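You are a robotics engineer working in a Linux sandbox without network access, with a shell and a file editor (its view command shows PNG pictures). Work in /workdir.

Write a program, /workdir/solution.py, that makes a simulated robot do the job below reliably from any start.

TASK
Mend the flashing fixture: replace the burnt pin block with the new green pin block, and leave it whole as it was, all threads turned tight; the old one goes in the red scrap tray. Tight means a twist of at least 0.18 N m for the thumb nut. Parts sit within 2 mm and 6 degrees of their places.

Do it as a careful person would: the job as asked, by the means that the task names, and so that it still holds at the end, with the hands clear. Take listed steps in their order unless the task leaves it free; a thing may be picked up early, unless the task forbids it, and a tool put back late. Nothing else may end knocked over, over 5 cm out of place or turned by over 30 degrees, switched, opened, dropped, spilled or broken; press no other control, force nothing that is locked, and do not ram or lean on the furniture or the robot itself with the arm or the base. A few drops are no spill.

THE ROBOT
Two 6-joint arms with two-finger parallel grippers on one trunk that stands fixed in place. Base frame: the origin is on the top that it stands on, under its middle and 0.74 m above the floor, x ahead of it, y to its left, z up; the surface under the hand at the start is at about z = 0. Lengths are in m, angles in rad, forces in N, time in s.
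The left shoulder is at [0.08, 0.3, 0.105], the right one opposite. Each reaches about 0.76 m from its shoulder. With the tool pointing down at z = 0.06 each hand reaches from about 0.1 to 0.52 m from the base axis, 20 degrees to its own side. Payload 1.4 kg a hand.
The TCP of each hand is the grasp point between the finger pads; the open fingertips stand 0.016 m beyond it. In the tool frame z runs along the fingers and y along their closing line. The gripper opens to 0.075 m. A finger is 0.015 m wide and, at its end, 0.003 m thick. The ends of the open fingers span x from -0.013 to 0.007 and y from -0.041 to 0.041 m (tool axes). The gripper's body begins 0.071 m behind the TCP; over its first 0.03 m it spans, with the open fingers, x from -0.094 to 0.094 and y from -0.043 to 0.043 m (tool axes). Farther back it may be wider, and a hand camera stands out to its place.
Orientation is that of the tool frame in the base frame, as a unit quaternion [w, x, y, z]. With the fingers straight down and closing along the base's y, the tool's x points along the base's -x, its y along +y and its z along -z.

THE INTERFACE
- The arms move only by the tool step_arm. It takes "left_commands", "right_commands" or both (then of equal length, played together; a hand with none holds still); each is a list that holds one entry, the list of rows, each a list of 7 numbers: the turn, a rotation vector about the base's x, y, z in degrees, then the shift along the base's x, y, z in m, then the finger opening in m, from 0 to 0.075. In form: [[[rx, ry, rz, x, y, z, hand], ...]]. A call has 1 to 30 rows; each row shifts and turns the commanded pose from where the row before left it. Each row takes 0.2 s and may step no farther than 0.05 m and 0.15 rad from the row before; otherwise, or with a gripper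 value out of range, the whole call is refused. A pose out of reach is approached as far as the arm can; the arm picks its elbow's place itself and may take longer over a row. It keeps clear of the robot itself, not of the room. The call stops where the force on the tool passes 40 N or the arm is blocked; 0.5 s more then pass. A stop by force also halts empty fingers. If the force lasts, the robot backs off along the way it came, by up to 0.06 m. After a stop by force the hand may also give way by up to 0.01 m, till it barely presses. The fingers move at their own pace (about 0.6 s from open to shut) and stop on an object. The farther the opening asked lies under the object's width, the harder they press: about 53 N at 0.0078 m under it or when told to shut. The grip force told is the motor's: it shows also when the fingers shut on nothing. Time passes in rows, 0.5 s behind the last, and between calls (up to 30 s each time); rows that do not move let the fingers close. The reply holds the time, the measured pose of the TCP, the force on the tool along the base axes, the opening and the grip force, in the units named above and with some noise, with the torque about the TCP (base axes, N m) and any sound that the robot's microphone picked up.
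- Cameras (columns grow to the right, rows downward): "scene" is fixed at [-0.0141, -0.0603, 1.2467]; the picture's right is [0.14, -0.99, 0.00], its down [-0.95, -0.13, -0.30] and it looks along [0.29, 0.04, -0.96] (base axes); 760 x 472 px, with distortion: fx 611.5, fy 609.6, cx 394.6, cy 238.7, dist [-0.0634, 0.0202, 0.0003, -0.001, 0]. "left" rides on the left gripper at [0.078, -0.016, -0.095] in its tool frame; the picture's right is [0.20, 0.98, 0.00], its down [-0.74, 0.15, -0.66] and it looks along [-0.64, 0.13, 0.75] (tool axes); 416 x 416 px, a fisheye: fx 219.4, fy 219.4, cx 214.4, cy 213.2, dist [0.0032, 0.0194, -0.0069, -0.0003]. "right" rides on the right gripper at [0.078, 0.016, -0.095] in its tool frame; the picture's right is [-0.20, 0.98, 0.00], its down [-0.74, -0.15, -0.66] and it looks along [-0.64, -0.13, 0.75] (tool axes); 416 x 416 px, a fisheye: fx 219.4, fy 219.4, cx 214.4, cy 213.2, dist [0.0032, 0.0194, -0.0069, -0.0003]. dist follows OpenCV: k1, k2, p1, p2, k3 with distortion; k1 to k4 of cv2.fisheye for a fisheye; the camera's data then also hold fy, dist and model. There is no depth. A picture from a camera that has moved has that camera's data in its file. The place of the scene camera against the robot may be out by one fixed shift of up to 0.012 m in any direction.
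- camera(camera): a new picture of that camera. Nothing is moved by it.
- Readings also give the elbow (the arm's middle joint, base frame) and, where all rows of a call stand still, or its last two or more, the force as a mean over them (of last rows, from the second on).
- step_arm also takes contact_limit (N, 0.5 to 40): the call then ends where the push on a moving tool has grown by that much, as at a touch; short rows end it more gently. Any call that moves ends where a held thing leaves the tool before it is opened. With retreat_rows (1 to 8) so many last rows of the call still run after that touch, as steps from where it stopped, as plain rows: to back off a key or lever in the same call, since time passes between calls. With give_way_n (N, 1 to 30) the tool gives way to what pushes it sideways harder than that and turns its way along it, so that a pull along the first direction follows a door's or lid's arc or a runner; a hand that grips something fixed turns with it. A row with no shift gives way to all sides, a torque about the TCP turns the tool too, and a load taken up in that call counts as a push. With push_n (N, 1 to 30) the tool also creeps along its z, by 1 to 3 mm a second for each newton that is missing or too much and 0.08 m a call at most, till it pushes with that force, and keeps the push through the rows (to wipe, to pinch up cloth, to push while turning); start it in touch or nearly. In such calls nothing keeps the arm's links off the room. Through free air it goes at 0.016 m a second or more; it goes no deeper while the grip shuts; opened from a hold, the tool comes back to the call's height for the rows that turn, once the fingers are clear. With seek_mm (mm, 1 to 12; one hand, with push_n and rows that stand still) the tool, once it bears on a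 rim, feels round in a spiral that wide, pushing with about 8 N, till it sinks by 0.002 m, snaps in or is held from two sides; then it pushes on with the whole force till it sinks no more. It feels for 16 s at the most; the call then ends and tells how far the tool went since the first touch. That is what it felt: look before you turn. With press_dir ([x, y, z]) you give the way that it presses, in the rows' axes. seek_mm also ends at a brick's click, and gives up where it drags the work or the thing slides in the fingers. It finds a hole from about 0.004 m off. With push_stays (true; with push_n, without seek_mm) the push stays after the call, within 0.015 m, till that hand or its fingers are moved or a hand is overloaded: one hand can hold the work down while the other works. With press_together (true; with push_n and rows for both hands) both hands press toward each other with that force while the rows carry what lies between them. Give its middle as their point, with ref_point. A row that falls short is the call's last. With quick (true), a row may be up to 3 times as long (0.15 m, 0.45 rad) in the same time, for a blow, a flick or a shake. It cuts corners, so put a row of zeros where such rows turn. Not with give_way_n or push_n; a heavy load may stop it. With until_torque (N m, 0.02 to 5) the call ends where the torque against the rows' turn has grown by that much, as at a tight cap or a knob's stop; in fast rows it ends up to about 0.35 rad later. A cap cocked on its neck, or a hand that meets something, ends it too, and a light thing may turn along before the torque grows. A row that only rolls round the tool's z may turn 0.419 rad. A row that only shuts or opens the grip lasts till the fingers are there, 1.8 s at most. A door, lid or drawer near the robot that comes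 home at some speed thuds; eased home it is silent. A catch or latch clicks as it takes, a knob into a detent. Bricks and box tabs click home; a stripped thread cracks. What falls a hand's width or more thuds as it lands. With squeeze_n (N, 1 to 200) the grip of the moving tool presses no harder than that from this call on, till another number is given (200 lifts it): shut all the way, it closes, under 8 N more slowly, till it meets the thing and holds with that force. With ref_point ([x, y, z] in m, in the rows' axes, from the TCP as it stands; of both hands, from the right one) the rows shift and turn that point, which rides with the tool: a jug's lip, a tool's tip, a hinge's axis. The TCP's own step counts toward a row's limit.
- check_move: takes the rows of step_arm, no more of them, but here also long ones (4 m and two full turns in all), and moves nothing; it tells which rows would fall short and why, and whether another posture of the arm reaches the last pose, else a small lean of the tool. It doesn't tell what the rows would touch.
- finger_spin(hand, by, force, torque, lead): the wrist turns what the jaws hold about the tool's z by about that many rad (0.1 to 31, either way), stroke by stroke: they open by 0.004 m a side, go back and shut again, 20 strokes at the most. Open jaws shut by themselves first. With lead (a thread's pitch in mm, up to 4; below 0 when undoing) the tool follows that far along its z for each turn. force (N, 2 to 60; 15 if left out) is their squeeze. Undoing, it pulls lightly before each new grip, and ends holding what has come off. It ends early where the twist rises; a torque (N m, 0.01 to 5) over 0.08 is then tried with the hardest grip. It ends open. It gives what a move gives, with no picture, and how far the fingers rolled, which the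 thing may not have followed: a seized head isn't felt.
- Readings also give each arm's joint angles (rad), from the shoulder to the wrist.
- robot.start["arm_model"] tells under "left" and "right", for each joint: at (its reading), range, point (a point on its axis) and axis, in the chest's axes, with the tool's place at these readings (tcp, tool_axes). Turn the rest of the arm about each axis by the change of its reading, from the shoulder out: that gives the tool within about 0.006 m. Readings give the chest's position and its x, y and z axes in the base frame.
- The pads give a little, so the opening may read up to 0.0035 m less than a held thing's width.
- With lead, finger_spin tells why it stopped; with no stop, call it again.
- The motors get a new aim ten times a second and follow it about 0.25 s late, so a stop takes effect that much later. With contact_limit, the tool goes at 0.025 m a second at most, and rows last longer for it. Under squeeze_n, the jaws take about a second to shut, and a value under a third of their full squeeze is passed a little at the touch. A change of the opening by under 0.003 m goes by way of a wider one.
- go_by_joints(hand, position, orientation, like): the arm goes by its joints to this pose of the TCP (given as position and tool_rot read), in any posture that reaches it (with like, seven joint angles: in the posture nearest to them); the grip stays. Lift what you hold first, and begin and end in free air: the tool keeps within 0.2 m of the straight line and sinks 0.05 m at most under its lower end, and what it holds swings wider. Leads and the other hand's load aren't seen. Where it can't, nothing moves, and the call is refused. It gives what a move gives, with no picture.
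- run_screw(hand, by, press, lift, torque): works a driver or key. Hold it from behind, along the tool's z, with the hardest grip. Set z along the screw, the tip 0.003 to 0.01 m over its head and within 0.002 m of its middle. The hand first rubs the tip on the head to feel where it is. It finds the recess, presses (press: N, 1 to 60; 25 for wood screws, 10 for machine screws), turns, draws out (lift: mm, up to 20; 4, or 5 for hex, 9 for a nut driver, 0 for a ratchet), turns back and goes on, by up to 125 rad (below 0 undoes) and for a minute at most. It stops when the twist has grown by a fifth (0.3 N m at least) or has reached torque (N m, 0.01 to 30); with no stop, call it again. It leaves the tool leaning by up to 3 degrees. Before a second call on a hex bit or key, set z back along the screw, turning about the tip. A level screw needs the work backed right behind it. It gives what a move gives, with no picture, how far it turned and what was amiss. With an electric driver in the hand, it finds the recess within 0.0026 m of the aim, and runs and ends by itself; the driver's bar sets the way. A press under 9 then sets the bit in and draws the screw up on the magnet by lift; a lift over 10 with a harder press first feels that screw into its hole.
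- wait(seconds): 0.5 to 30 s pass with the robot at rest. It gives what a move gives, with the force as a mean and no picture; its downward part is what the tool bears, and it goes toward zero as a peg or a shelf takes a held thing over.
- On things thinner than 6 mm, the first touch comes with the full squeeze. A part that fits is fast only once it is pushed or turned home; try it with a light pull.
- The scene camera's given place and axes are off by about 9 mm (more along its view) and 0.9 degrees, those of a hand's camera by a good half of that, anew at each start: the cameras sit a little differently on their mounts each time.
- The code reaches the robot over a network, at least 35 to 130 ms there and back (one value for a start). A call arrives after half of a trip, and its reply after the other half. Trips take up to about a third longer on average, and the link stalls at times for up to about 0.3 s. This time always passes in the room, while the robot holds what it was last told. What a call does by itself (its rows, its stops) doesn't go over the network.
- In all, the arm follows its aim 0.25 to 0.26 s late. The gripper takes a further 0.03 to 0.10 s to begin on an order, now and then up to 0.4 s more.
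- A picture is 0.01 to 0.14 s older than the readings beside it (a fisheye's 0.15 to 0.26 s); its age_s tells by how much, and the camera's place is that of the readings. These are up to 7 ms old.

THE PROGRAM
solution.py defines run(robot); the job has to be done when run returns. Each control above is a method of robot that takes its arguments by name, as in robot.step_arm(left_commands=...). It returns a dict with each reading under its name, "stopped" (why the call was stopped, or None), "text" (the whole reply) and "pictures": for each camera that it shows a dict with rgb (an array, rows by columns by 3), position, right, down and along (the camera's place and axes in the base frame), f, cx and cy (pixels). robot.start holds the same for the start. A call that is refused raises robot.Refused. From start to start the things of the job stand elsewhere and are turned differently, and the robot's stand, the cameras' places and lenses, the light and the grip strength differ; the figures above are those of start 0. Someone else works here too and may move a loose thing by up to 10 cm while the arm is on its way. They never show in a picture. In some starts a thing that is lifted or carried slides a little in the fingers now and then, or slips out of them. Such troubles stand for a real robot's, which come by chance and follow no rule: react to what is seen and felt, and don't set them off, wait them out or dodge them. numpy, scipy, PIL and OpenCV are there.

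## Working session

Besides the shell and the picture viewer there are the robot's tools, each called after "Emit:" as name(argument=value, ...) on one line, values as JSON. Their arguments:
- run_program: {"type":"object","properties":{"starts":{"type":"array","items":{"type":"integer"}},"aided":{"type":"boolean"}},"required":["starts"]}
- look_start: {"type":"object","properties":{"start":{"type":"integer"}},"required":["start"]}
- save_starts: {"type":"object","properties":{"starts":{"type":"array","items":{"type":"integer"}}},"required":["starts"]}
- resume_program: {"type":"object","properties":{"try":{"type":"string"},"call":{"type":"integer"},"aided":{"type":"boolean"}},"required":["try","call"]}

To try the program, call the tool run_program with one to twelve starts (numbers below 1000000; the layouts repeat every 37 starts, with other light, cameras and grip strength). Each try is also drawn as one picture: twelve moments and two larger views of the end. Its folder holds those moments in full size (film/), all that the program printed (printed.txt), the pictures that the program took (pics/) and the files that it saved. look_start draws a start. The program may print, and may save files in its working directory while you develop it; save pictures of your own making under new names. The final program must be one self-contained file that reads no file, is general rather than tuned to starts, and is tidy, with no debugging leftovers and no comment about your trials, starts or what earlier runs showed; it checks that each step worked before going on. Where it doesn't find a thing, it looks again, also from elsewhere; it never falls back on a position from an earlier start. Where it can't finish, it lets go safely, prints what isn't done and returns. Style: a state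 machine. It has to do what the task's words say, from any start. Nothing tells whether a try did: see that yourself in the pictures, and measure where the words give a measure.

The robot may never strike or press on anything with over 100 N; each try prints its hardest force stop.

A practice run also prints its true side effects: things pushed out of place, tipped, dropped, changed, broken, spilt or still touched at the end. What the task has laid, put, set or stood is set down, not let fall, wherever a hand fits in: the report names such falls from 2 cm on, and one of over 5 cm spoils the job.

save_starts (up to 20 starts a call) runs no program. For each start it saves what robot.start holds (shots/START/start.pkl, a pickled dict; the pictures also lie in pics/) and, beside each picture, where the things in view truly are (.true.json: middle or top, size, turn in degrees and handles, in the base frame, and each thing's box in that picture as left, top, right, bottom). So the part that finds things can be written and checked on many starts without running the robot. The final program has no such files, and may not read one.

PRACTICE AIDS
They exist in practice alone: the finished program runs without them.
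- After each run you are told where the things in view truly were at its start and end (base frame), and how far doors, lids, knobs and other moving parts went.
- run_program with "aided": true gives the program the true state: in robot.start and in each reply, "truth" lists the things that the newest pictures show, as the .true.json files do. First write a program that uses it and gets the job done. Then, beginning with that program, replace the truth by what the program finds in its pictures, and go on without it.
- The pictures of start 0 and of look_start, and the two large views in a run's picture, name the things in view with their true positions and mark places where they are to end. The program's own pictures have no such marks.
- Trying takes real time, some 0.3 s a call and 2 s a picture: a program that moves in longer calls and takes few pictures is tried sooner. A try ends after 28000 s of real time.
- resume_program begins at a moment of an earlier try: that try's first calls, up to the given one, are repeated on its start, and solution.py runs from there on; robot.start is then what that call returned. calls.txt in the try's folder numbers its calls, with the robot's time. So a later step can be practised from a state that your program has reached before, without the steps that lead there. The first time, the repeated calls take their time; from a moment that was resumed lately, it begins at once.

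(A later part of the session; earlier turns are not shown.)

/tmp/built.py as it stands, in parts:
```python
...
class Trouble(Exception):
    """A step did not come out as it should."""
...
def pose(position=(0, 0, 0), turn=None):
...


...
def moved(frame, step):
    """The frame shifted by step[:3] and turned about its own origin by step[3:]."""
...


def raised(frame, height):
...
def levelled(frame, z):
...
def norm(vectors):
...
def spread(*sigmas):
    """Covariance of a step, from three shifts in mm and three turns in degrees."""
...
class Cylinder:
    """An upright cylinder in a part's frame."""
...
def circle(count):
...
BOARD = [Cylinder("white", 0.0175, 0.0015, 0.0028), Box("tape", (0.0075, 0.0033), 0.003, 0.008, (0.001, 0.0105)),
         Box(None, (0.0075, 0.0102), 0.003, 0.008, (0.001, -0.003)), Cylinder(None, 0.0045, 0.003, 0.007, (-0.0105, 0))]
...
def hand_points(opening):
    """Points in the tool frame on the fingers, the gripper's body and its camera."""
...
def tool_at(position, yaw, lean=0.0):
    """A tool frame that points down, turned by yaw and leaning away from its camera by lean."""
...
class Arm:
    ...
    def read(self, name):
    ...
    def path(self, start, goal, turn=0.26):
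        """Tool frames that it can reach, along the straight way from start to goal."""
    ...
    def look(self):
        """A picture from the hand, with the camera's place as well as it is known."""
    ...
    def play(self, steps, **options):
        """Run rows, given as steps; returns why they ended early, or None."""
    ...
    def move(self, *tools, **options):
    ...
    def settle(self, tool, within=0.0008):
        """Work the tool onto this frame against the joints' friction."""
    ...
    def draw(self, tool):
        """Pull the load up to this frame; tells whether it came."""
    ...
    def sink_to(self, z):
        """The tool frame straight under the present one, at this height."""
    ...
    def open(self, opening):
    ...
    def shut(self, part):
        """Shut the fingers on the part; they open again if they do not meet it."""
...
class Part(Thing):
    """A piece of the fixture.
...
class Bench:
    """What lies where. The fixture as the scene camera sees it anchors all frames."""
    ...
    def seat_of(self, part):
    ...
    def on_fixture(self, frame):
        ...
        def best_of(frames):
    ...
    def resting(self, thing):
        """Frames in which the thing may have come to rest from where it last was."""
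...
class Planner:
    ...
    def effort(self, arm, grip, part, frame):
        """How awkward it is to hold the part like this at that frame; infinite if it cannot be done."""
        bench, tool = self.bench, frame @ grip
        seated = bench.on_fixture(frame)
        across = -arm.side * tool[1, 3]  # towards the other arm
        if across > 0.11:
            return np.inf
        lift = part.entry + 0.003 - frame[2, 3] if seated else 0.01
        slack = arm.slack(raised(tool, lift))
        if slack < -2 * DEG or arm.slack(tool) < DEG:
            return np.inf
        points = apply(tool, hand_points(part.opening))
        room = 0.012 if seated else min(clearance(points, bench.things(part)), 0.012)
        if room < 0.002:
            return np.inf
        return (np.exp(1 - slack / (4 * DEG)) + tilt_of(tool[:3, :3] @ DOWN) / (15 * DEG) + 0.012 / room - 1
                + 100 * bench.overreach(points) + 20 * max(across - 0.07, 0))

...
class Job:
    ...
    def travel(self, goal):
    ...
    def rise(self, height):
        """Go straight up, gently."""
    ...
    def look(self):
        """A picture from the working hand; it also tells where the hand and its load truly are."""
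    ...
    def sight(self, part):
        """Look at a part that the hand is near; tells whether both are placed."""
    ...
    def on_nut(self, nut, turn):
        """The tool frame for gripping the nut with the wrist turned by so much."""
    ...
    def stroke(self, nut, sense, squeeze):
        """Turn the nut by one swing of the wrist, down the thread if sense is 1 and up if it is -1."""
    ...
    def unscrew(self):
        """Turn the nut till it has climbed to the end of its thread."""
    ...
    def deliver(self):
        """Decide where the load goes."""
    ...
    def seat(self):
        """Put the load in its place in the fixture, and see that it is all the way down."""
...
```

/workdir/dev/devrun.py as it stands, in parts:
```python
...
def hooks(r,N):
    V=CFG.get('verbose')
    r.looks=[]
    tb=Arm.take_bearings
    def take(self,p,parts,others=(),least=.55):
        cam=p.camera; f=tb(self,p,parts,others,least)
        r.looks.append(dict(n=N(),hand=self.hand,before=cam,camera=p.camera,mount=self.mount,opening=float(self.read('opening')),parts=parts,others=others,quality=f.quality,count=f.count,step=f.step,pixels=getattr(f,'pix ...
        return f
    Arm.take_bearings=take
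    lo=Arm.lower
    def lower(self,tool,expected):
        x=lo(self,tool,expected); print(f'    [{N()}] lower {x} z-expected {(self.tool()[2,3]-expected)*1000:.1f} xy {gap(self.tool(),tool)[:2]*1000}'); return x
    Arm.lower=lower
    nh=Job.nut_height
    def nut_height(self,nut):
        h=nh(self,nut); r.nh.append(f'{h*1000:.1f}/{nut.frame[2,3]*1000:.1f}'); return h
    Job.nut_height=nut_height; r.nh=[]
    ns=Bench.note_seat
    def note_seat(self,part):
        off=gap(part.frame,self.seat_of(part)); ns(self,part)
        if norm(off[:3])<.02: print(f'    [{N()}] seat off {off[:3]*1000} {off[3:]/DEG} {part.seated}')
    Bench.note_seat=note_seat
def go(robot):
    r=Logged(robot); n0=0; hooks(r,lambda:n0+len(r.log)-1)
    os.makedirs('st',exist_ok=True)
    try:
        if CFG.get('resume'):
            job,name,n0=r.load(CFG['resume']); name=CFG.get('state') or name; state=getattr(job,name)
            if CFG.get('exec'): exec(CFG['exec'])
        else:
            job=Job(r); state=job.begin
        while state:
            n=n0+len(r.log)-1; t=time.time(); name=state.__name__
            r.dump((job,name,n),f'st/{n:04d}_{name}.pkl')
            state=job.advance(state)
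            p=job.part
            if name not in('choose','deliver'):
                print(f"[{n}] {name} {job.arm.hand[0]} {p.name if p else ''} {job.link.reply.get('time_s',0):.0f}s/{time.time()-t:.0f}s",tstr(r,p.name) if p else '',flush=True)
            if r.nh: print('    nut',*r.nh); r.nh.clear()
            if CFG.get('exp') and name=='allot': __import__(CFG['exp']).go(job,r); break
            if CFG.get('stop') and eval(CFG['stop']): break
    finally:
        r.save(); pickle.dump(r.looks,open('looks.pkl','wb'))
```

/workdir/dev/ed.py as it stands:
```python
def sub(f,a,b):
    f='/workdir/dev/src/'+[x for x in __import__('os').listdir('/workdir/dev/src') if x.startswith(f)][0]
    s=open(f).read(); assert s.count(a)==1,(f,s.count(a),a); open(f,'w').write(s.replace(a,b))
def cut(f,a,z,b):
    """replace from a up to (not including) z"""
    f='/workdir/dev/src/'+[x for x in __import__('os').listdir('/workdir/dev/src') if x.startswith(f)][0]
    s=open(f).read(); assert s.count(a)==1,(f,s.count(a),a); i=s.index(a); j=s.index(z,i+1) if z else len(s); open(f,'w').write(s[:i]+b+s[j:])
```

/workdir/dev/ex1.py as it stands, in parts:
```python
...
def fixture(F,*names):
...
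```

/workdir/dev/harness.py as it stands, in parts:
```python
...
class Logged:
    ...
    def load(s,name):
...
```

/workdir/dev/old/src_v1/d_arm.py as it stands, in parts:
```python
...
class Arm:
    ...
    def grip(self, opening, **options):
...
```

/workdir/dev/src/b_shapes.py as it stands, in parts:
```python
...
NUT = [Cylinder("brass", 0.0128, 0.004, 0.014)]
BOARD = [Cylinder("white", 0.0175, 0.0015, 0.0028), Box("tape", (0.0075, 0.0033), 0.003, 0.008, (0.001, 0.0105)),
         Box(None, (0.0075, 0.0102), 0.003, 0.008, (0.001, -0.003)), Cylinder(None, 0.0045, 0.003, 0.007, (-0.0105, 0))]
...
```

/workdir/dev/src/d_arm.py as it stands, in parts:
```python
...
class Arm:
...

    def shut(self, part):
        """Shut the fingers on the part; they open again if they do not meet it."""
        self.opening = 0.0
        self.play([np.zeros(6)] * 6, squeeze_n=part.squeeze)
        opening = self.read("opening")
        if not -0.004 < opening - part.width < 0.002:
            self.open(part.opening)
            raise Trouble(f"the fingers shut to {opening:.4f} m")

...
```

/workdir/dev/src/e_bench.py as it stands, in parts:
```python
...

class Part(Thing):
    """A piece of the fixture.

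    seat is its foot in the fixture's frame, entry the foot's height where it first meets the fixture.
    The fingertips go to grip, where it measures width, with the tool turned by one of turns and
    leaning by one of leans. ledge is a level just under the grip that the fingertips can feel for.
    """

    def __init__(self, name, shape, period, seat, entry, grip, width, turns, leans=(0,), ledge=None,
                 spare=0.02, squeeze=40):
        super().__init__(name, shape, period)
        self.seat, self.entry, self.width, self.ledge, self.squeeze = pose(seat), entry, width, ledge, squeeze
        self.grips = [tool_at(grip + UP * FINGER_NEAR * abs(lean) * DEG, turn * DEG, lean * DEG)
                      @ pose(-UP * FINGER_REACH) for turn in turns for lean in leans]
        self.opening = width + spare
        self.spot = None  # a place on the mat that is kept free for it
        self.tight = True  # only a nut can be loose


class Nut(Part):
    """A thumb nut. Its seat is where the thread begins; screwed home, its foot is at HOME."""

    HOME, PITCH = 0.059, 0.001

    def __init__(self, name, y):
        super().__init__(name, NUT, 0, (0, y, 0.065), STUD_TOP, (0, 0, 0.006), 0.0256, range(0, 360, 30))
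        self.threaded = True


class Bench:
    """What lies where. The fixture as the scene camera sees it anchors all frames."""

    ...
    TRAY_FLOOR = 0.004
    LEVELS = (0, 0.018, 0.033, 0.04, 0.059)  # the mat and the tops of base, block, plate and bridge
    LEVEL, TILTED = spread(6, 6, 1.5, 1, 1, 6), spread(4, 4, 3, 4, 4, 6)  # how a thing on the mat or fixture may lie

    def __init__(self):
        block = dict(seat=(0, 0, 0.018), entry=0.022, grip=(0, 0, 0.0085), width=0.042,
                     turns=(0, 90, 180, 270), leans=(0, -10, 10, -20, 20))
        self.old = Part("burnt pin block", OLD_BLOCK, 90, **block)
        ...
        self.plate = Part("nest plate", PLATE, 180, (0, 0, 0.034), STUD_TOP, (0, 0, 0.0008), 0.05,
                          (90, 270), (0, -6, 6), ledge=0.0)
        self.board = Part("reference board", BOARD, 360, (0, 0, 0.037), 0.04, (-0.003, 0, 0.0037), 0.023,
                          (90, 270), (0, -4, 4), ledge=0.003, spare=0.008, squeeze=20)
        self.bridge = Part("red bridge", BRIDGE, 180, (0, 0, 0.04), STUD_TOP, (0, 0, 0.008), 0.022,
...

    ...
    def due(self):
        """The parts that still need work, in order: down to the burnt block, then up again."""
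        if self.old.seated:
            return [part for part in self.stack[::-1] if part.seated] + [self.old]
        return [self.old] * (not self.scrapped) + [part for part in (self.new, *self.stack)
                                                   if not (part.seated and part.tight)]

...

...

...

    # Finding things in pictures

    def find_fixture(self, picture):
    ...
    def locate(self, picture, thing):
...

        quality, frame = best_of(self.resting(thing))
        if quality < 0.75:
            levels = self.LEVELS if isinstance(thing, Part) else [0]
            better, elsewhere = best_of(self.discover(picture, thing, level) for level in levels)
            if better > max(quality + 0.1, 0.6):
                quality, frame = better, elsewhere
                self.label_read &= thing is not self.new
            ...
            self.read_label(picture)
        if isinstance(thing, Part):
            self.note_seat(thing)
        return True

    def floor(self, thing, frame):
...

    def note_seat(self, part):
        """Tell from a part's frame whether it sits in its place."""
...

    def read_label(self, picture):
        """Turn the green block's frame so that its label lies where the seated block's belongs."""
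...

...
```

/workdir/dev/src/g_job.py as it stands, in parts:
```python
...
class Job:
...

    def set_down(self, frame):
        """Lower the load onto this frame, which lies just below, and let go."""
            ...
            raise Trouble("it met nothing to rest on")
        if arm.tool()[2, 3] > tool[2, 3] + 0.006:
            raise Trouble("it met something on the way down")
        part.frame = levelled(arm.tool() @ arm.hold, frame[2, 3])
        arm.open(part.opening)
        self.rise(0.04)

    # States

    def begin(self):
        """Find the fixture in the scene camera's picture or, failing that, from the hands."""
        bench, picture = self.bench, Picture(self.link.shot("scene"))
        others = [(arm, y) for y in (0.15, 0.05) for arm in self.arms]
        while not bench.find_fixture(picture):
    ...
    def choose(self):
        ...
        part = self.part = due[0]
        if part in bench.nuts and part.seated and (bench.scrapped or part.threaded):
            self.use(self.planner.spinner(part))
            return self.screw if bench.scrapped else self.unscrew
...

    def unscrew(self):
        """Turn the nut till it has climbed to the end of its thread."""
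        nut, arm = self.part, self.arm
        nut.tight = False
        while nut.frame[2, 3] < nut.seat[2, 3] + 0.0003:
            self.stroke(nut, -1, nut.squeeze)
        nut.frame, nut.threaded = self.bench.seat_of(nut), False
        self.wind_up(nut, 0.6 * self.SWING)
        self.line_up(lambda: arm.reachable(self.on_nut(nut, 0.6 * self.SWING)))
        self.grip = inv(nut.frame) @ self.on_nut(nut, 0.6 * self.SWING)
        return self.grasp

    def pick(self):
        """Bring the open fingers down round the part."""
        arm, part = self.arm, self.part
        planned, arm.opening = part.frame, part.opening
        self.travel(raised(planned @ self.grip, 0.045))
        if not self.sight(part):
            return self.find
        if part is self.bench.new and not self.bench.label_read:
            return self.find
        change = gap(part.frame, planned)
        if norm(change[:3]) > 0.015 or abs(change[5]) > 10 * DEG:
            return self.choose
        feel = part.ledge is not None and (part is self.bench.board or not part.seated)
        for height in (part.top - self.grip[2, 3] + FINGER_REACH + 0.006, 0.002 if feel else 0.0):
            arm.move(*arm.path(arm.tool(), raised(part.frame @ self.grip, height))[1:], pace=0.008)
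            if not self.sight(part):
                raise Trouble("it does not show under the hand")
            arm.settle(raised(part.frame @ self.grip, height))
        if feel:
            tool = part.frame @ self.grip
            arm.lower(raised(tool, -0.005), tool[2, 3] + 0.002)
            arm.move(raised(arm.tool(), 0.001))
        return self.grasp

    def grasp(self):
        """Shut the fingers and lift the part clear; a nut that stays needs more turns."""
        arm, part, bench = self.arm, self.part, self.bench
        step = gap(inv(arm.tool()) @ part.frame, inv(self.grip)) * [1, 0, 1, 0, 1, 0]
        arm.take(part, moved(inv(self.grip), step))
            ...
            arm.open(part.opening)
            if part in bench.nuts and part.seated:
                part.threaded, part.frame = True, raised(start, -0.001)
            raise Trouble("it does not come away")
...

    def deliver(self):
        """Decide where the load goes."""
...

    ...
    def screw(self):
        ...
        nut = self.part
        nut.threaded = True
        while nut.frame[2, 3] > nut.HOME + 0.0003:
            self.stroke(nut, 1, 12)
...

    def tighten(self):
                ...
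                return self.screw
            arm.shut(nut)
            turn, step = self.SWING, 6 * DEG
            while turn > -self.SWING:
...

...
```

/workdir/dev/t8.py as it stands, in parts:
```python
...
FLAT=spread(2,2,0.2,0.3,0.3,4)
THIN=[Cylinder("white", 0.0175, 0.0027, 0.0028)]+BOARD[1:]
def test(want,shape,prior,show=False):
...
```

```bash
cd /workdir; ls start0 start0/pics pics v | head -60; cat shots/0/pics/000_scene.true.json | head -c 2500
```

```text
pics:

start0:
pics

start0/pics:
000_left.json
000_left.png
000_right.json
000_right.png
000_scene.json
000_scene.png

v:
a.png
b.png
c.png
card.png
d.png
{"time_s": 0.0, "things": [{"name": "green pin block", "centre": [0.375, 0.138, 0.009], "size": [0.042, 0.042, 0.019], "yaw": 143.0, "tilt": 0, "foot_top_z": [0.0, 0.019], "box": [316, 214, 344, 242]}, {"name": "nest plate", "centre": [0.35, -0.01, 0.037], "size": [0.144, 0.05, 0.006], "yaw": -90.0, "tilt": 0, "foot_top_z": [0.034, 0.04], "box": [361, 228, 433, 261]}, {"name": "reference board", "centre": [0.35, -0.01, 0.041], "size": [0.035, 0.035, 0.008], "yaw": -90.0, "tilt": 0, "foot_top_z": [0.037, 0.045], "box": [389, 235, 405, 252]}, {"name": "red bridge", "centre": [0.35, -0.01, 0.05], "size": [0.14, 0.022, 0.019], "yaw": -90.0, "tilt": 0, "foot_top_z": [0.04, 0.059], "box": [363, 232, 432, 252]}, {"name": "thumb nut", "centre": [0.35, 0.046, 0.066], "size": [0.026, 0.026, 0.014], "yaw": -90.0, "tilt": 0, "foot_top_z": [0.059, 0.073], "box": [364, 229, 377, 243]}, {"name": "thumb nut", "centre": [0.35, -0.066, 0.066], "size": [0.026, 0.026, 0.014], "yaw": -90.0, "tilt": 0, "foot_top_z": [0.059, 0.073], "box": [419, 236, 431, 250]}, {"name": "red scrap tray", "top": [0.369, -0.185, 0.004], "size": [0.104, 0.104], "yaw": -98.0}, {"name": "white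 plug", "centre": [0.401, 0.291, 0.005], "size": [0.011, 0.01, 0.041], "yaw": -90.0, "tilt": 90, "foot_top_z": [0.0, 0.01], "box": [258, 199, 265, 221]}, {"name": "blue plug", "centre": [0.398, 0.345, 0.005], "size": [0.013, 0.009, 0.032], "yaw": -90.0, "tilt": 90, "foot_top_z": [0.0, 0.009]}, {"name": "white plug", "centre": [0.401, 0.245, 0.005], "size": [0.011, 0.01, 0.041], "yaw": -90.0, "tilt": 90, "foot_top_z": [0.0, 0.01], "box": [279, 202, 286, 223]}, {"name": "blue plug", "centre": [0.397, 0.391, 0.005], "size": [0.017, 0.01, 0.039], "yaw": -90.0, "tilt": 90, "foot_top_z": [0.0, 0.01], "box": [211, 195, 221, 216]}, {"name": "red scrap tray", "centre": [0.369, -0.185, 0.014], "size": [0.11, 0.11, 0.028], "yaw": -98.0, "tilt": 0, "foot_top_z": [0.0, 0.028], "box": [450, 218, 513, 281]}, {"name": "white lead", "centre": [0.279, 0.268, 0.002], "corners": [[0.202, 0.288, 0.002], [0.203, 0.248, 0.002], [0.374, 0.245, 0.005], [0.374, 0.291, 0.005]], "top_z": 0.005, "box": [242, 220, 282, 304]}, {"name": "blue lead", "centre": [0.279, 0.368, 0.002], "corners": [[0.205, 0.386, 0.002], [0.205, 0.35, 0.002], [0.375, 0.345, 0.005], [0.371, 0.391, 0.005]], "top_z": 0.005, "box": [210, 216, 235, 293]}, {"name": "red plug", "centre": [0.398, 0.445, 0.005], "size": [0.013, 0.009, 0.032], "yaw": -90.0, "tilt": 90, "foo
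```

View /workdir/v/card.png

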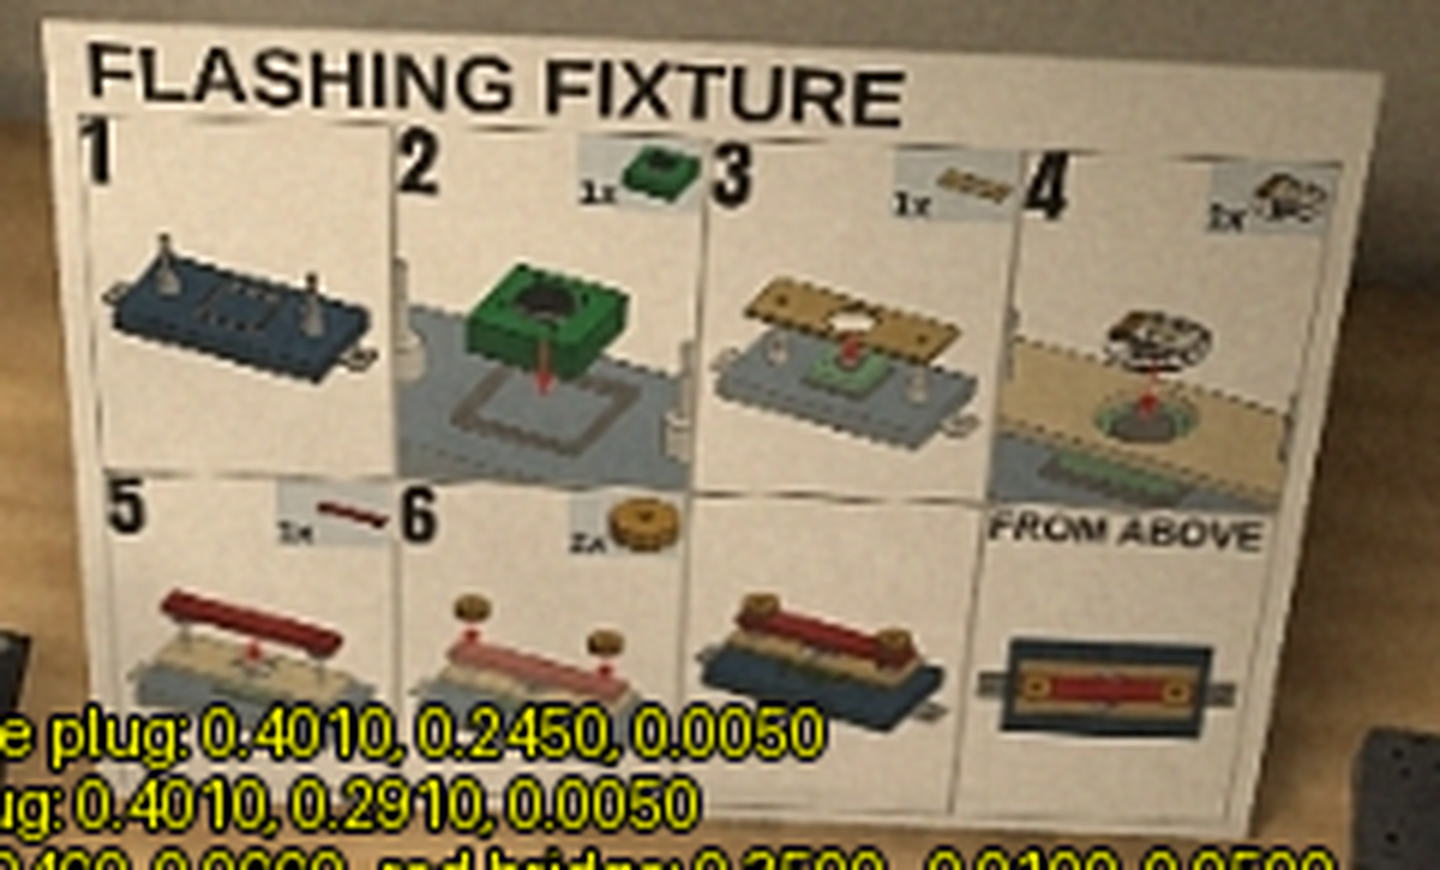

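```bash
cd /workdir/dev; python3 pv.py 017_start12 0 4 1.2 60,60,360,360 149-167 303-319; python3 lg.py 017_start12 303 321
```

```text
303 camera left
304 step l 12 [-179.8    1.6  -18.6] [ 6.6  0.9 -0.4] 0.031  -> 520.4 [167.6 -11.6  66.2] F [ 0.6 -0.4  1.2] op 0.0311   
305 camera left
306 step l 7 [  1.6  -0.4 -35.3] [-0.3 -0.5  0.5] 0.031  -> 523.0 [169.3 -12.4  30.6] F [-0.9  1.2 -0.5] op 0.0311   
307 camera left
308 step l 1 [ 1.5 -0.9 -0.9] [ 0.1 -0.5  0.2] 0.031  -> 524.2 [170.6 -12.7  29.6] F [-1.4  1.5  0.6] op 0.0311   
309 step l 1 [ 0.6 -0.7 -0.2] [ 0.  -0.3  0.2] 0.031  -> 525.0 [171.5 -13.6  29. ] F [-0.5  2.   0.9] op 0.0311   
310 step l 3 [-0.  -0.1 -8.3] [ 0.  0. -0.] 0.031  -> 526.2 [171.6 -12.7  22.3] F [-0.4 -0.8  6.6] op 0.0311   
311 camera left
312 step l 1 [-0.3 -0.8 -1.2] [-0.2  0.  -0.7] 0.031  -> 527.5 [170.6 -12.8  22.1] F [ 1.  -1.6 10.8] op 0.0311   
313 step l 1 [ 0.4 -0.7 -1.1] [-0.2  0.2 -0.6] 0.031  -> 528.3 [171.  -12.7  21.8] F [-0.3  1.5 11.1] op 0.0311   
314 step l 1 [ 0.1 -0.8 -0.9] [-0.1  0.2 -0.5] 0.031  -> 529.1 [170.9 -12.7  21.6] F [-0.4 -0.7 11.4] op 0.0311   
315 step l 1 [ 0.1 -0.8 -0.7] [-0.1  0.  -0.3] 0.031  -> 529.9 [171.  -12.6  21.6] F [-0.6 -2.4 14.6] op 0.0311   
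316 step l 5 [-0. -0. -7.] [ 0.  0. -0.] 0.031 {'contact_limit': 4} -> 531.1 [172.6 -12.4  20.6] F [0.7 1.  1.6] op 0.0311 stopped in row 3 (left hand): the force on the tool changed by as much as was asked; the commanded pose now lies on the row's line, as far along as the tool got  
317 step l 5 [-1.5 -1.5 -7. ] [-0.2  0.9 -0. ] 0.031 {'contact_limit': 4} -> 532.6 [173.7 -12.   20.3] F [-0.6  1.2  2.3] op 0.0311 stopped in row 4 (left hand): the force on the tool changed by as much as was asked; the commanded pose now lies on the row's line, as far along as the tool got  
318 step l 5 [-2.6 -1.9 -6.7] [-0.2  0.7 -0.2] 0.031 {'contact_limit': 7} -> 534.3 [172.7 -13.   20.2] F [-0.3 -0.3  3.3] op 0.0311 stopped in row 5 (left hand): the force on the tool changed by as much as was asked; the commanded pose now lies on the row's line, as far along as the tool got  
319 step l 2 [0. 0. 1.] [-0. -0.  0.] 0.031  -> 535.3 [172.2 -13.1  20.4] F [0.  0.  2.2] op 0.0311   
320 step l 6 [0. 0. 0.] [0. 0. 0.] 0.0 {'squeeze_n': 20} -> 538.9 [173.  -14.3  21.2] F [-1.   2.5  0.2] op 0.0072   
321 step l 3 [0. 0. 0.] [0. 0. 0.] 0.031  -> 540.3 [173.1 -14.2  21.1] F [0.2 0.9 1. ] op 0.0314   
```

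View /workdir/v/a.png

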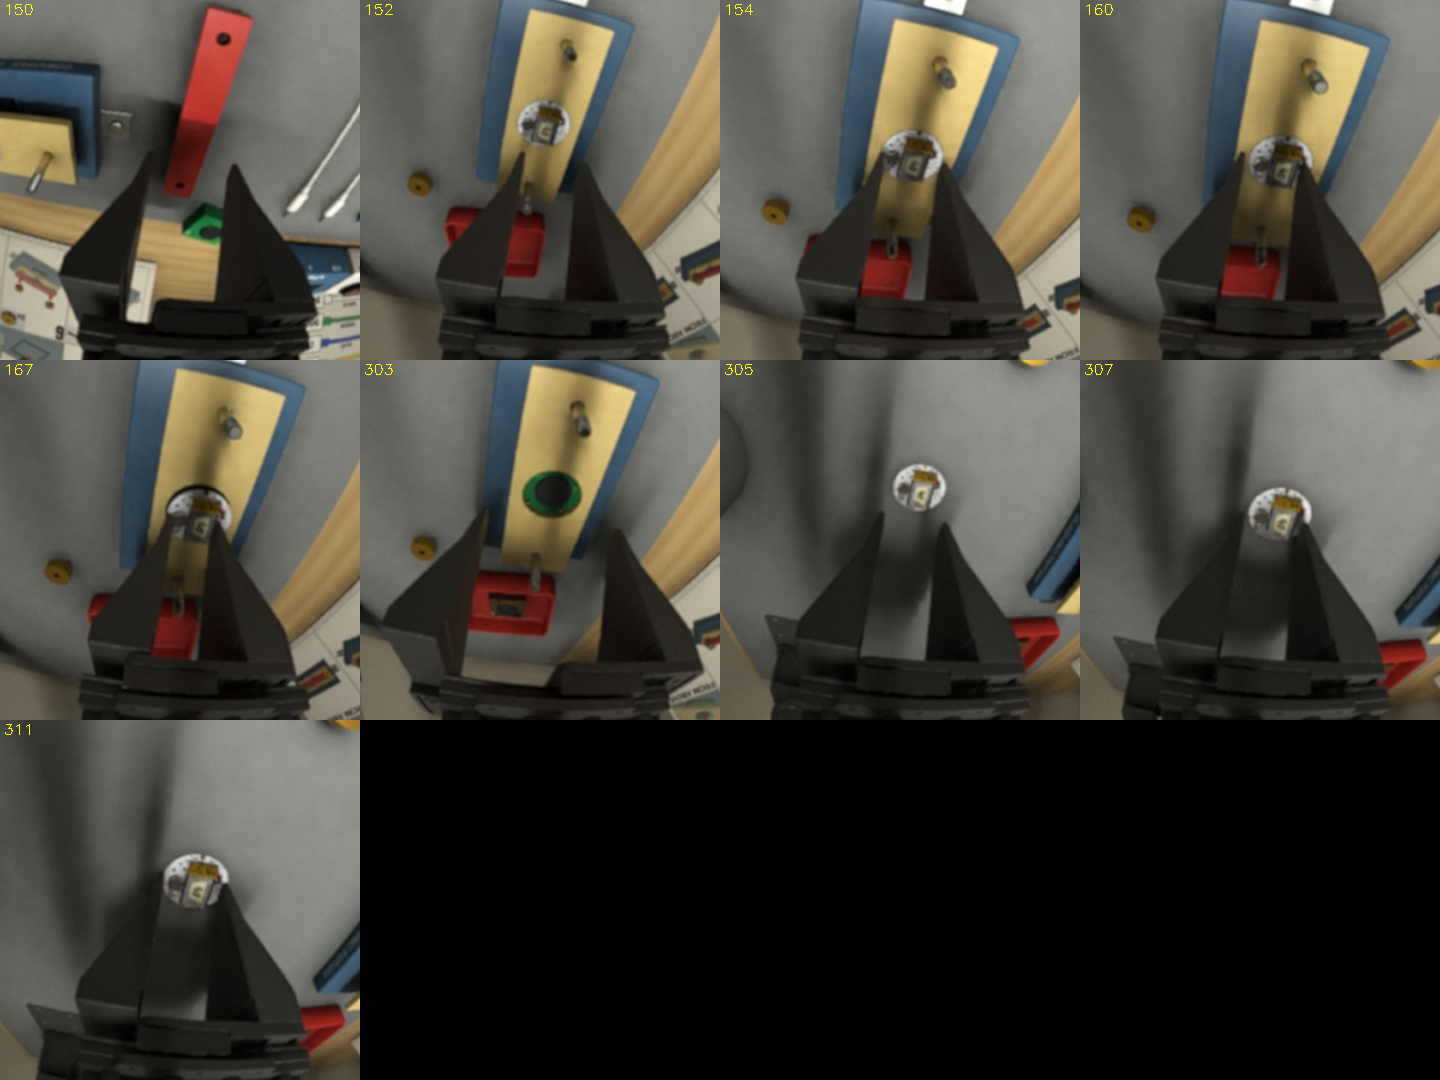

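```bash
cd /workdir/dev; cat > /tmp/e1.py <<'EOF'
import sys; sys.path.insert(0,'/workdir/dev')
from ed import *
sub('b_','Cylinder("white", 0.0175, 0.0015, 0.0028)','Cylinder("white", 0.0175, 0.0027, 0.0028)')

# arm
cut('d_','    def shut(self, part):',None,'''    def shut(self, squeeze):
        """Shut the fingers; returns the opening at which they stop."""
        self.opening = 0.0
        self.play([np.zeros(6)] * 6, squeeze_n=squeeze)
        return float(self.read("opening"))

    def take(self, part, hold):
        self.load, self.hold, self.first_hold = part, hold, hold

''')

# bench
cut('e_','class Part(Thing):','class Bench:','''class Part(Thing):
    """A piece of the fixture.

    seat is its foot in the fixture's frame, entry the foot's height where it first meets the fixture.
    The fingertips go to grip, where it measures width, with the tool turned by one of turns and
    leaning by one of leans. In its seat it lies no farther than play from the middle.
    """

    def __init__(self, name, shape, period, seat, entry, grip, width, turns, leans=(0,),
                 spare=0.02, squeeze=40, play=0.0018):
        super().__init__(name, shape, period)
        self.seat, self.entry, self.width, self.squeeze, self.play = pose(seat), entry, width, squeeze, play
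        self.grips = [tool_at(grip + UP * FINGER_NEAR * abs(lean) * DEG, turn * DEG, lean * DEG)
                      @ pose(-UP * FINGER_REACH) for turn in turns for lean in leans]
        self.grip_height, self.opening = grip[2], width + spare
        self.spot = None  # a place on the mat that is kept free for it
        self.tight = True  # only a nut can be loose


class Nut(Part):
    """A thumb nut. Its seat is where the thread begins; screwed home, its foot is at HOME."""

    HOME, PITCH = 0.059, 0.001

    def __init__(self, name, y):
        super().__init__(name, NUT, 0, (0, y, 0.065), STUD_TOP, (0, 0, 0.006), 0.0256, range(0, 360, 30), play=0.0025)


''')
sub('e_','''    LEVEL, TILTED = spread(6, 6, 1.5, 1, 1, 6), spread(4, 4, 3, 4, 4, 6)  # how a thing on the mat or fixture may lie
''','''    # How a thing may lie on the mat, in its seat, and elsewhere on the fixture.
    LEVEL, FLAT, TILTED = spread(6, 6, 1.5, 1, 1, 6), spread(2, 2, 0.2, 0.3, 0.3, 4), spread(4, 4, 3, 4, 4, 6)
''')
sub('e_','grip=(0, 0, 0.0085)','grip=(0, 0, 0.0095)')
sub('e_','(90, 270), (0, -6, 6), ledge=0.0)','(90, 270), (0, -6, 6))')
sub('e_','(90, 270), (0, -4, 4), ledge=0.003, spare=0.008, squeeze=20)','(90, 270), (0, -4, 4), spare=0.027, squeeze=20, play=0.0014)')
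sub('e_','''        if self.old.seated:
            return [part for part in self.stack[::-1] if part.seated] + [self.old]
''','''        if self.in_seat(self.old):
            return [part for part in self.stack[::-1] if self.on_fixture(part.frame)] + [self.old]
''')
sub('e_','''    # Finding things in pictures
''','''    def in_seat(self, part):
        """Whether the part lies in its seat or very near it."""
        return part.seated or (part.frame is not None and norm(gap(part.frame, self.seat_of(part))[:3]) < 0.004)

    # Finding things in pictures
''')
cut('e_','        quality, frame = best_of(self.resting(thing))','        if quality < 0.75:','''        quality, frame = best_of(self.resting(thing))
        if isinstance(thing, Part) and quality and norm(gap(frame, self.seat_of(thing))[:2]) < 0.006:
            flat, seated = self.fit(picture, thing, levelled(frame, thing.seat[2, 3]), self.FLAT)
            if flat > min(quality - 0.1, 0.75):
                quality, frame = flat, seated
''')
sub('e_','''        if isinstance(thing, Part):
            self.note_seat(thing)
        return True
''','''        if thing is self.old:
            self.scrapped = thing.frame[2, 3] == self.TRAY_FLOOR
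        return True
''')
cut('e_','    def note_seat(self, part):','    def read_label','''    def shows_seated(self, picture, part):
        """Whether the picture shows the part lying flat in its seat."""
        quality, frame = self.fit(picture, part, self.seat_of(part), self.FLAT)
        off = gap(frame, self.seat_of(part))
        return quality >= 0.6 and norm(off[:2]) < part.play and (abs(off[5]) < 4.5 * DEG or not part.period)

''')

# job
sub('g_','''        if part in bench.nuts and part.seated and (bench.scrapped or part.threaded):
''','''        if part in bench.nuts and part.seated:
''')
cut('g_','    def unscrew(self):','    def deliver(self):','''    def unscrew(self):
        """Turn the nut till it has climbed to the end of its thread, and lift it off."""
        nut = self.part
        nut.tight = False
        self.stroke(nut, -1, nut.squeeze)
        while nut.frame[2, 3] < nut.seat[2, 3]:
            self.stroke(nut, -1, nut.squeeze)
        nut.frame = self.bench.seat_of(nut)
        self.grip = inv(nut.frame) @ self.on_nut(nut, self.SWING)
        if self.lift():
            return self.deliver
        nut.frame = levelled(nut.frame, min(self.nut_height(nut) + 0.001, nut.seat[2, 3]))
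        return self.unscrew

    def pick(self):
        """Bring the open fingers down round the part."""
        arm, part, bench = self.arm, self.part, self.bench
        planned, arm.opening = part.frame, part.opening
        self.travel(raised(planned @ self.grip, 0.045))
        if not self.sight(part):
            return self.find
        if part is bench.new and not bench.label_read:
            return self.find
        change = gap(part.frame, planned)
        if norm(change[:3]) > 0.015 or abs(change[5]) > 10 * DEG:
            return self.choose
        # A thin part needs the height felt out: on the mat beside it, or on the board's own disc in the nest.
        ledge = 0.0 if part in (bench.plate, bench.board) and part.frame[2, 3] == 0 else None
        if part is bench.board and bench.in_seat(part):
            ledge, arm.opening = BOARD[0].z1, part.width + 0.008
        for height in (part.top - self.grip[2, 3] + FINGER_REACH + 0.006, 0.0 if ledge is None else 0.002):
            arm.move(*arm.path(arm.tool(), raised(part.frame @ self.grip, height))[1:], pace=0.008)
            if not self.sight(part):
                raise Trouble("it does not show under the hand")
            arm.settle(raised(part.frame @ self.grip, height))
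        if ledge is not None:
            self.feel(part.frame @ self.grip, part.grip_height - ledge)
        return self.grasp

    def grasp(self):
        """Shut the fingers, a little higher if they catch on something wider, and lift the part."""
        arm, part, wide = self.arm, self.part, self.arm.opening
        for _ in range(3):
            excess = arm.shut(part.squeeze) - part.width
            if -0.004 < excess < 0.002:
                break
            arm.open(wide)
            if excess < 0:
                raise Trouble("the fingers have missed it")
            arm.settle(raised(arm.tool(), 0.0015))
        else:
            raise Trouble("the fingers do not get to its sides")
        if self.lift():
            return self.deliver
        if part in self.bench.nuts and self.bench.in_seat(part):
            part.frame, part.seated = self.bench.seat_of(part), True
        raise Trouble("it does not come away")

''')
sub('g_','''    def set_down(self, frame):''','''    def feel(self, tool, height):
        """Touch the level that lies this far under the fingertips' place, and go up from there."""
        arm, level = self.arm, raised(tool, -height)
        arm.lower(raised(level, -0.005), level[2, 3] + 0.0025)
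        touched = arm.tool()[2, 3]
        if height > 0.002:
            arm.settle(raised(tool, touched - level[2, 3] + 0.0008))
        else:
            arm.move(arm.sink_to(touched + 0.001))

    def lift(self):
        """Draw the part that the fingers are shut on clear; tells whether it came. If not, they let go."""
        arm, part, tool = self.arm, self.part, self.arm.tool()
        step = gap(inv(tool) @ part.frame, inv(self.grip)) * [1, 0, 1, 0, 1, 0]
        arm.take(part, moved(inv(self.grip), step))
        seated, part.seated = part.seated, False
        height = max(part.entry + 0.004 - part.frame[2, 3], 0.008) if self.bench.on_fixture(part.frame) else 0.012
        if not arm.draw(raised(tool, height)):
            arm.move(tool, pace=0.008)
            part.seated = seated
            arm.open(part.opening)
            return False
        part.frame = None
        self.look()
        return True

    def wiggle(self, tool):
        """Slide the load round this frame, bearing lightly, so that it drops into a shallow recess."""
        ring = np.vstack([circle(8), circle(8)[:1]])
        self.arm.move(*(pose(0.0025 * out - 0.001 * UP) @ tool for out in ring), raised(tool, -0.001), pace=0.0015)

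    def set_down(self, frame):''')
sub('g_','tool[2, 3] + 0.006:','tool[2, 3] + 0.007:')
sub('g_','''        arm.open(part.opening)
        part.frame = self.bench.seat_of(part)
        self.rise(0.03)
        return self.check

    def check(self):
        """See how the part that has left the fingers lies."""
        self.part.seated = False
        return''','''        if part is bench.board:
            self.wiggle(goal @ inv(arm.hold))
        arm.open(part.opening)
        part.frame = bench.seat_of(part)
        return self.verify

    def verify(self):
        """See that the part has stayed in its seat."""
        for _ in range(2):
            self.rise(0.03)
            picture = self.look()
            if picture.oriented and self.bench.shows_seated(picture, self.part):
                self.part.seated = True
                return self.choose
        raise Trouble("it does not sit in its place")

    def check(self):
        """See how the part that has left the fingers lies."""
        return''')
sub('g_','''        nut.threaded = True
''','')
sub('g_','''            arm.shut(nut)
''','''            if abs(arm.shut(60) - nut.width) > 0.004:
                raise Trouble("the fingers have missed it")
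''')
EOF
python3 /tmp/e1.py
python3 - <<'EOF'
s=open('/workdir/dev/devrun.py').read()
a=s.index('    ns=Bench.note_seat'); b=s.index('def go(robot):')
s=s[:a]+'''    ss=Bench.shows_seated
    def shows_seated(self,picture,part):
        q,f=self.fit(picture,part,self.seat_of(part),self.FLAT); off=gap(f,self.seat_of(part)); x=ss(self,picture,part)
        print(f'    [{N()}] seat off {off[:3]*1000} {off[3:]/DEG} q{q:.2f} {x}'); return x
    Bench.shows_seated=shows_seated
'''+s[b:]
s=s.replace("def go(robot):\n","def go(robot):\n    out=sys.stdout; sys.stdout=open('trace.txt','w',buffering=1)\n    try: go2(robot)\n    except Exception: traceback.print_exc(file=sys.stdout); raise\n    finally:\n        sys.stdout.close(); sys.stdout=out\n        print(*[l[:110] for l in open('trace.txt') if not l.startswith(('[',' '))][-7:],sep='')\ndef go2(robot):\n")
open('/workdir/dev/devrun.py','w').write(s)
EOF
python3 -c "import lib"; grep -n "threaded\|ledge\|note_seat" src/*.py
```

```text
src/g_job.py:265:        ledge = 0.0 if part in (bench.plate, bench.board) and part.frame[2, 3] == 0 else None
src/g_job.py:267:            ledge, arm.opening = BOARD[0].z1, part.width + 0.008
src/g_job.py:268:        for height in (part.top - self.grip[2, 3] + FINGER_REACH + 0.006, 0.0 if ledge is None else 0.002):
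src/g_job.py:273:        if ledge is not None:
src/g_job.py:274:            self.feel(part.frame @ self.grip, part.grip_height - ledge)
```

```bash
cd /workdir/dev; cat > t9.py <<'EOF'
"""moves of things over a run: t9.py RUN"""
import pickle,glob,sys,numpy as np
for run in sorted(glob.glob(f'../runs/{sys.argv[1]}*')):
    log=pickle.load(open(run+'/log.pkl','rb')); last={}; o=[]
    for i,(n,k,r) in enumerate(log):
        t=r.get('truth'); t=t['things'] if isinstance(t,dict) else t or []
        for x in t:
            if 'centre' not in x or 'nut' in x['name'] or 'plug' in x['name'] or 'lead' in x['name']: continue
            c=np.array(x['centre']); p=last.get(x['name'])
            if p is not None and np.linalg.norm(c-p[0])>.008 and abs(c[2]-p[0][2])<.002 and c[2]<.02: o.append(f"{x['name']} {p[1]}->{i} {(p[0]*1000).round()} {(c*1000).round()}")
            last[x['name']]=(c,i)
    print(run[-7:],*o,sep=' | ')
EOF
python3 t9.py 017
```

```text
_start0
_start1
start10
start11
start12
_start2
_start3
_start5
_start6
_start7
_start8
_start9 | nest plate 282->283 [246.  41.   3.] [267.  62.   3.]
```

```bash
cd /workdir/dev; cat > /tmp/e2.py <<'EOF'
import sys; sys.path.insert(0,'/workdir/dev')
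from ed import *
sub('e_','spare=0.027, squeeze=20','spare=0.009, squeeze=20')
sub('e_','''        self.grip_height, self.opening = grip[2], width + spare
''','''        self.grip_height, self.opening = grip[2], width + spare
        self.gape = max(self.opening, self.size[0] + 0.015)  # the opening that clears all of it
''')
sub('f_','hand_points(part.opening)','hand_points(part.gape)')
sub('g_','''        planned, arm.opening = part.frame, part.opening
''','''        planned, nested = part.frame, part is bench.board and bench.in_seat(part)
        arm.opening = part.opening if nested else part.gape
''')
cut('g_','        # A thin part needs','        for height in (part.top','''        # For a thin part the height is felt out: on the board's own disc in the nest, else on the mat.
        ledge = BOARD[0].z1 if nested else 0.0 if part.top < 0.01 and part.frame[2, 3] == 0 else None
''')
EOF
python3 /tmp/e2.py; python3 -c "
from lib import *
b=Bench()
for p in (b.old,b.new,*b.stack): print(p.name,p.opening,p.gape,p.top)"; cat cfg.json
```

```text
burnt pin block 0.062 0.062 0.015
green pin block 0.062 0.062 0.015
nest plate 0.07 0.07 0.006
reference board 0.032 0.049983797014289025 0.008
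red bridge 0.041999999999999996 0.041999999999999996 0.019
left thumb nut 0.0456 0.0456 0.014
right thumb nut 0.0456 0.0456 0.014
{"stop":"sum(job.troubles.values())>=5 or max(job.visits.values())>=7"}
```

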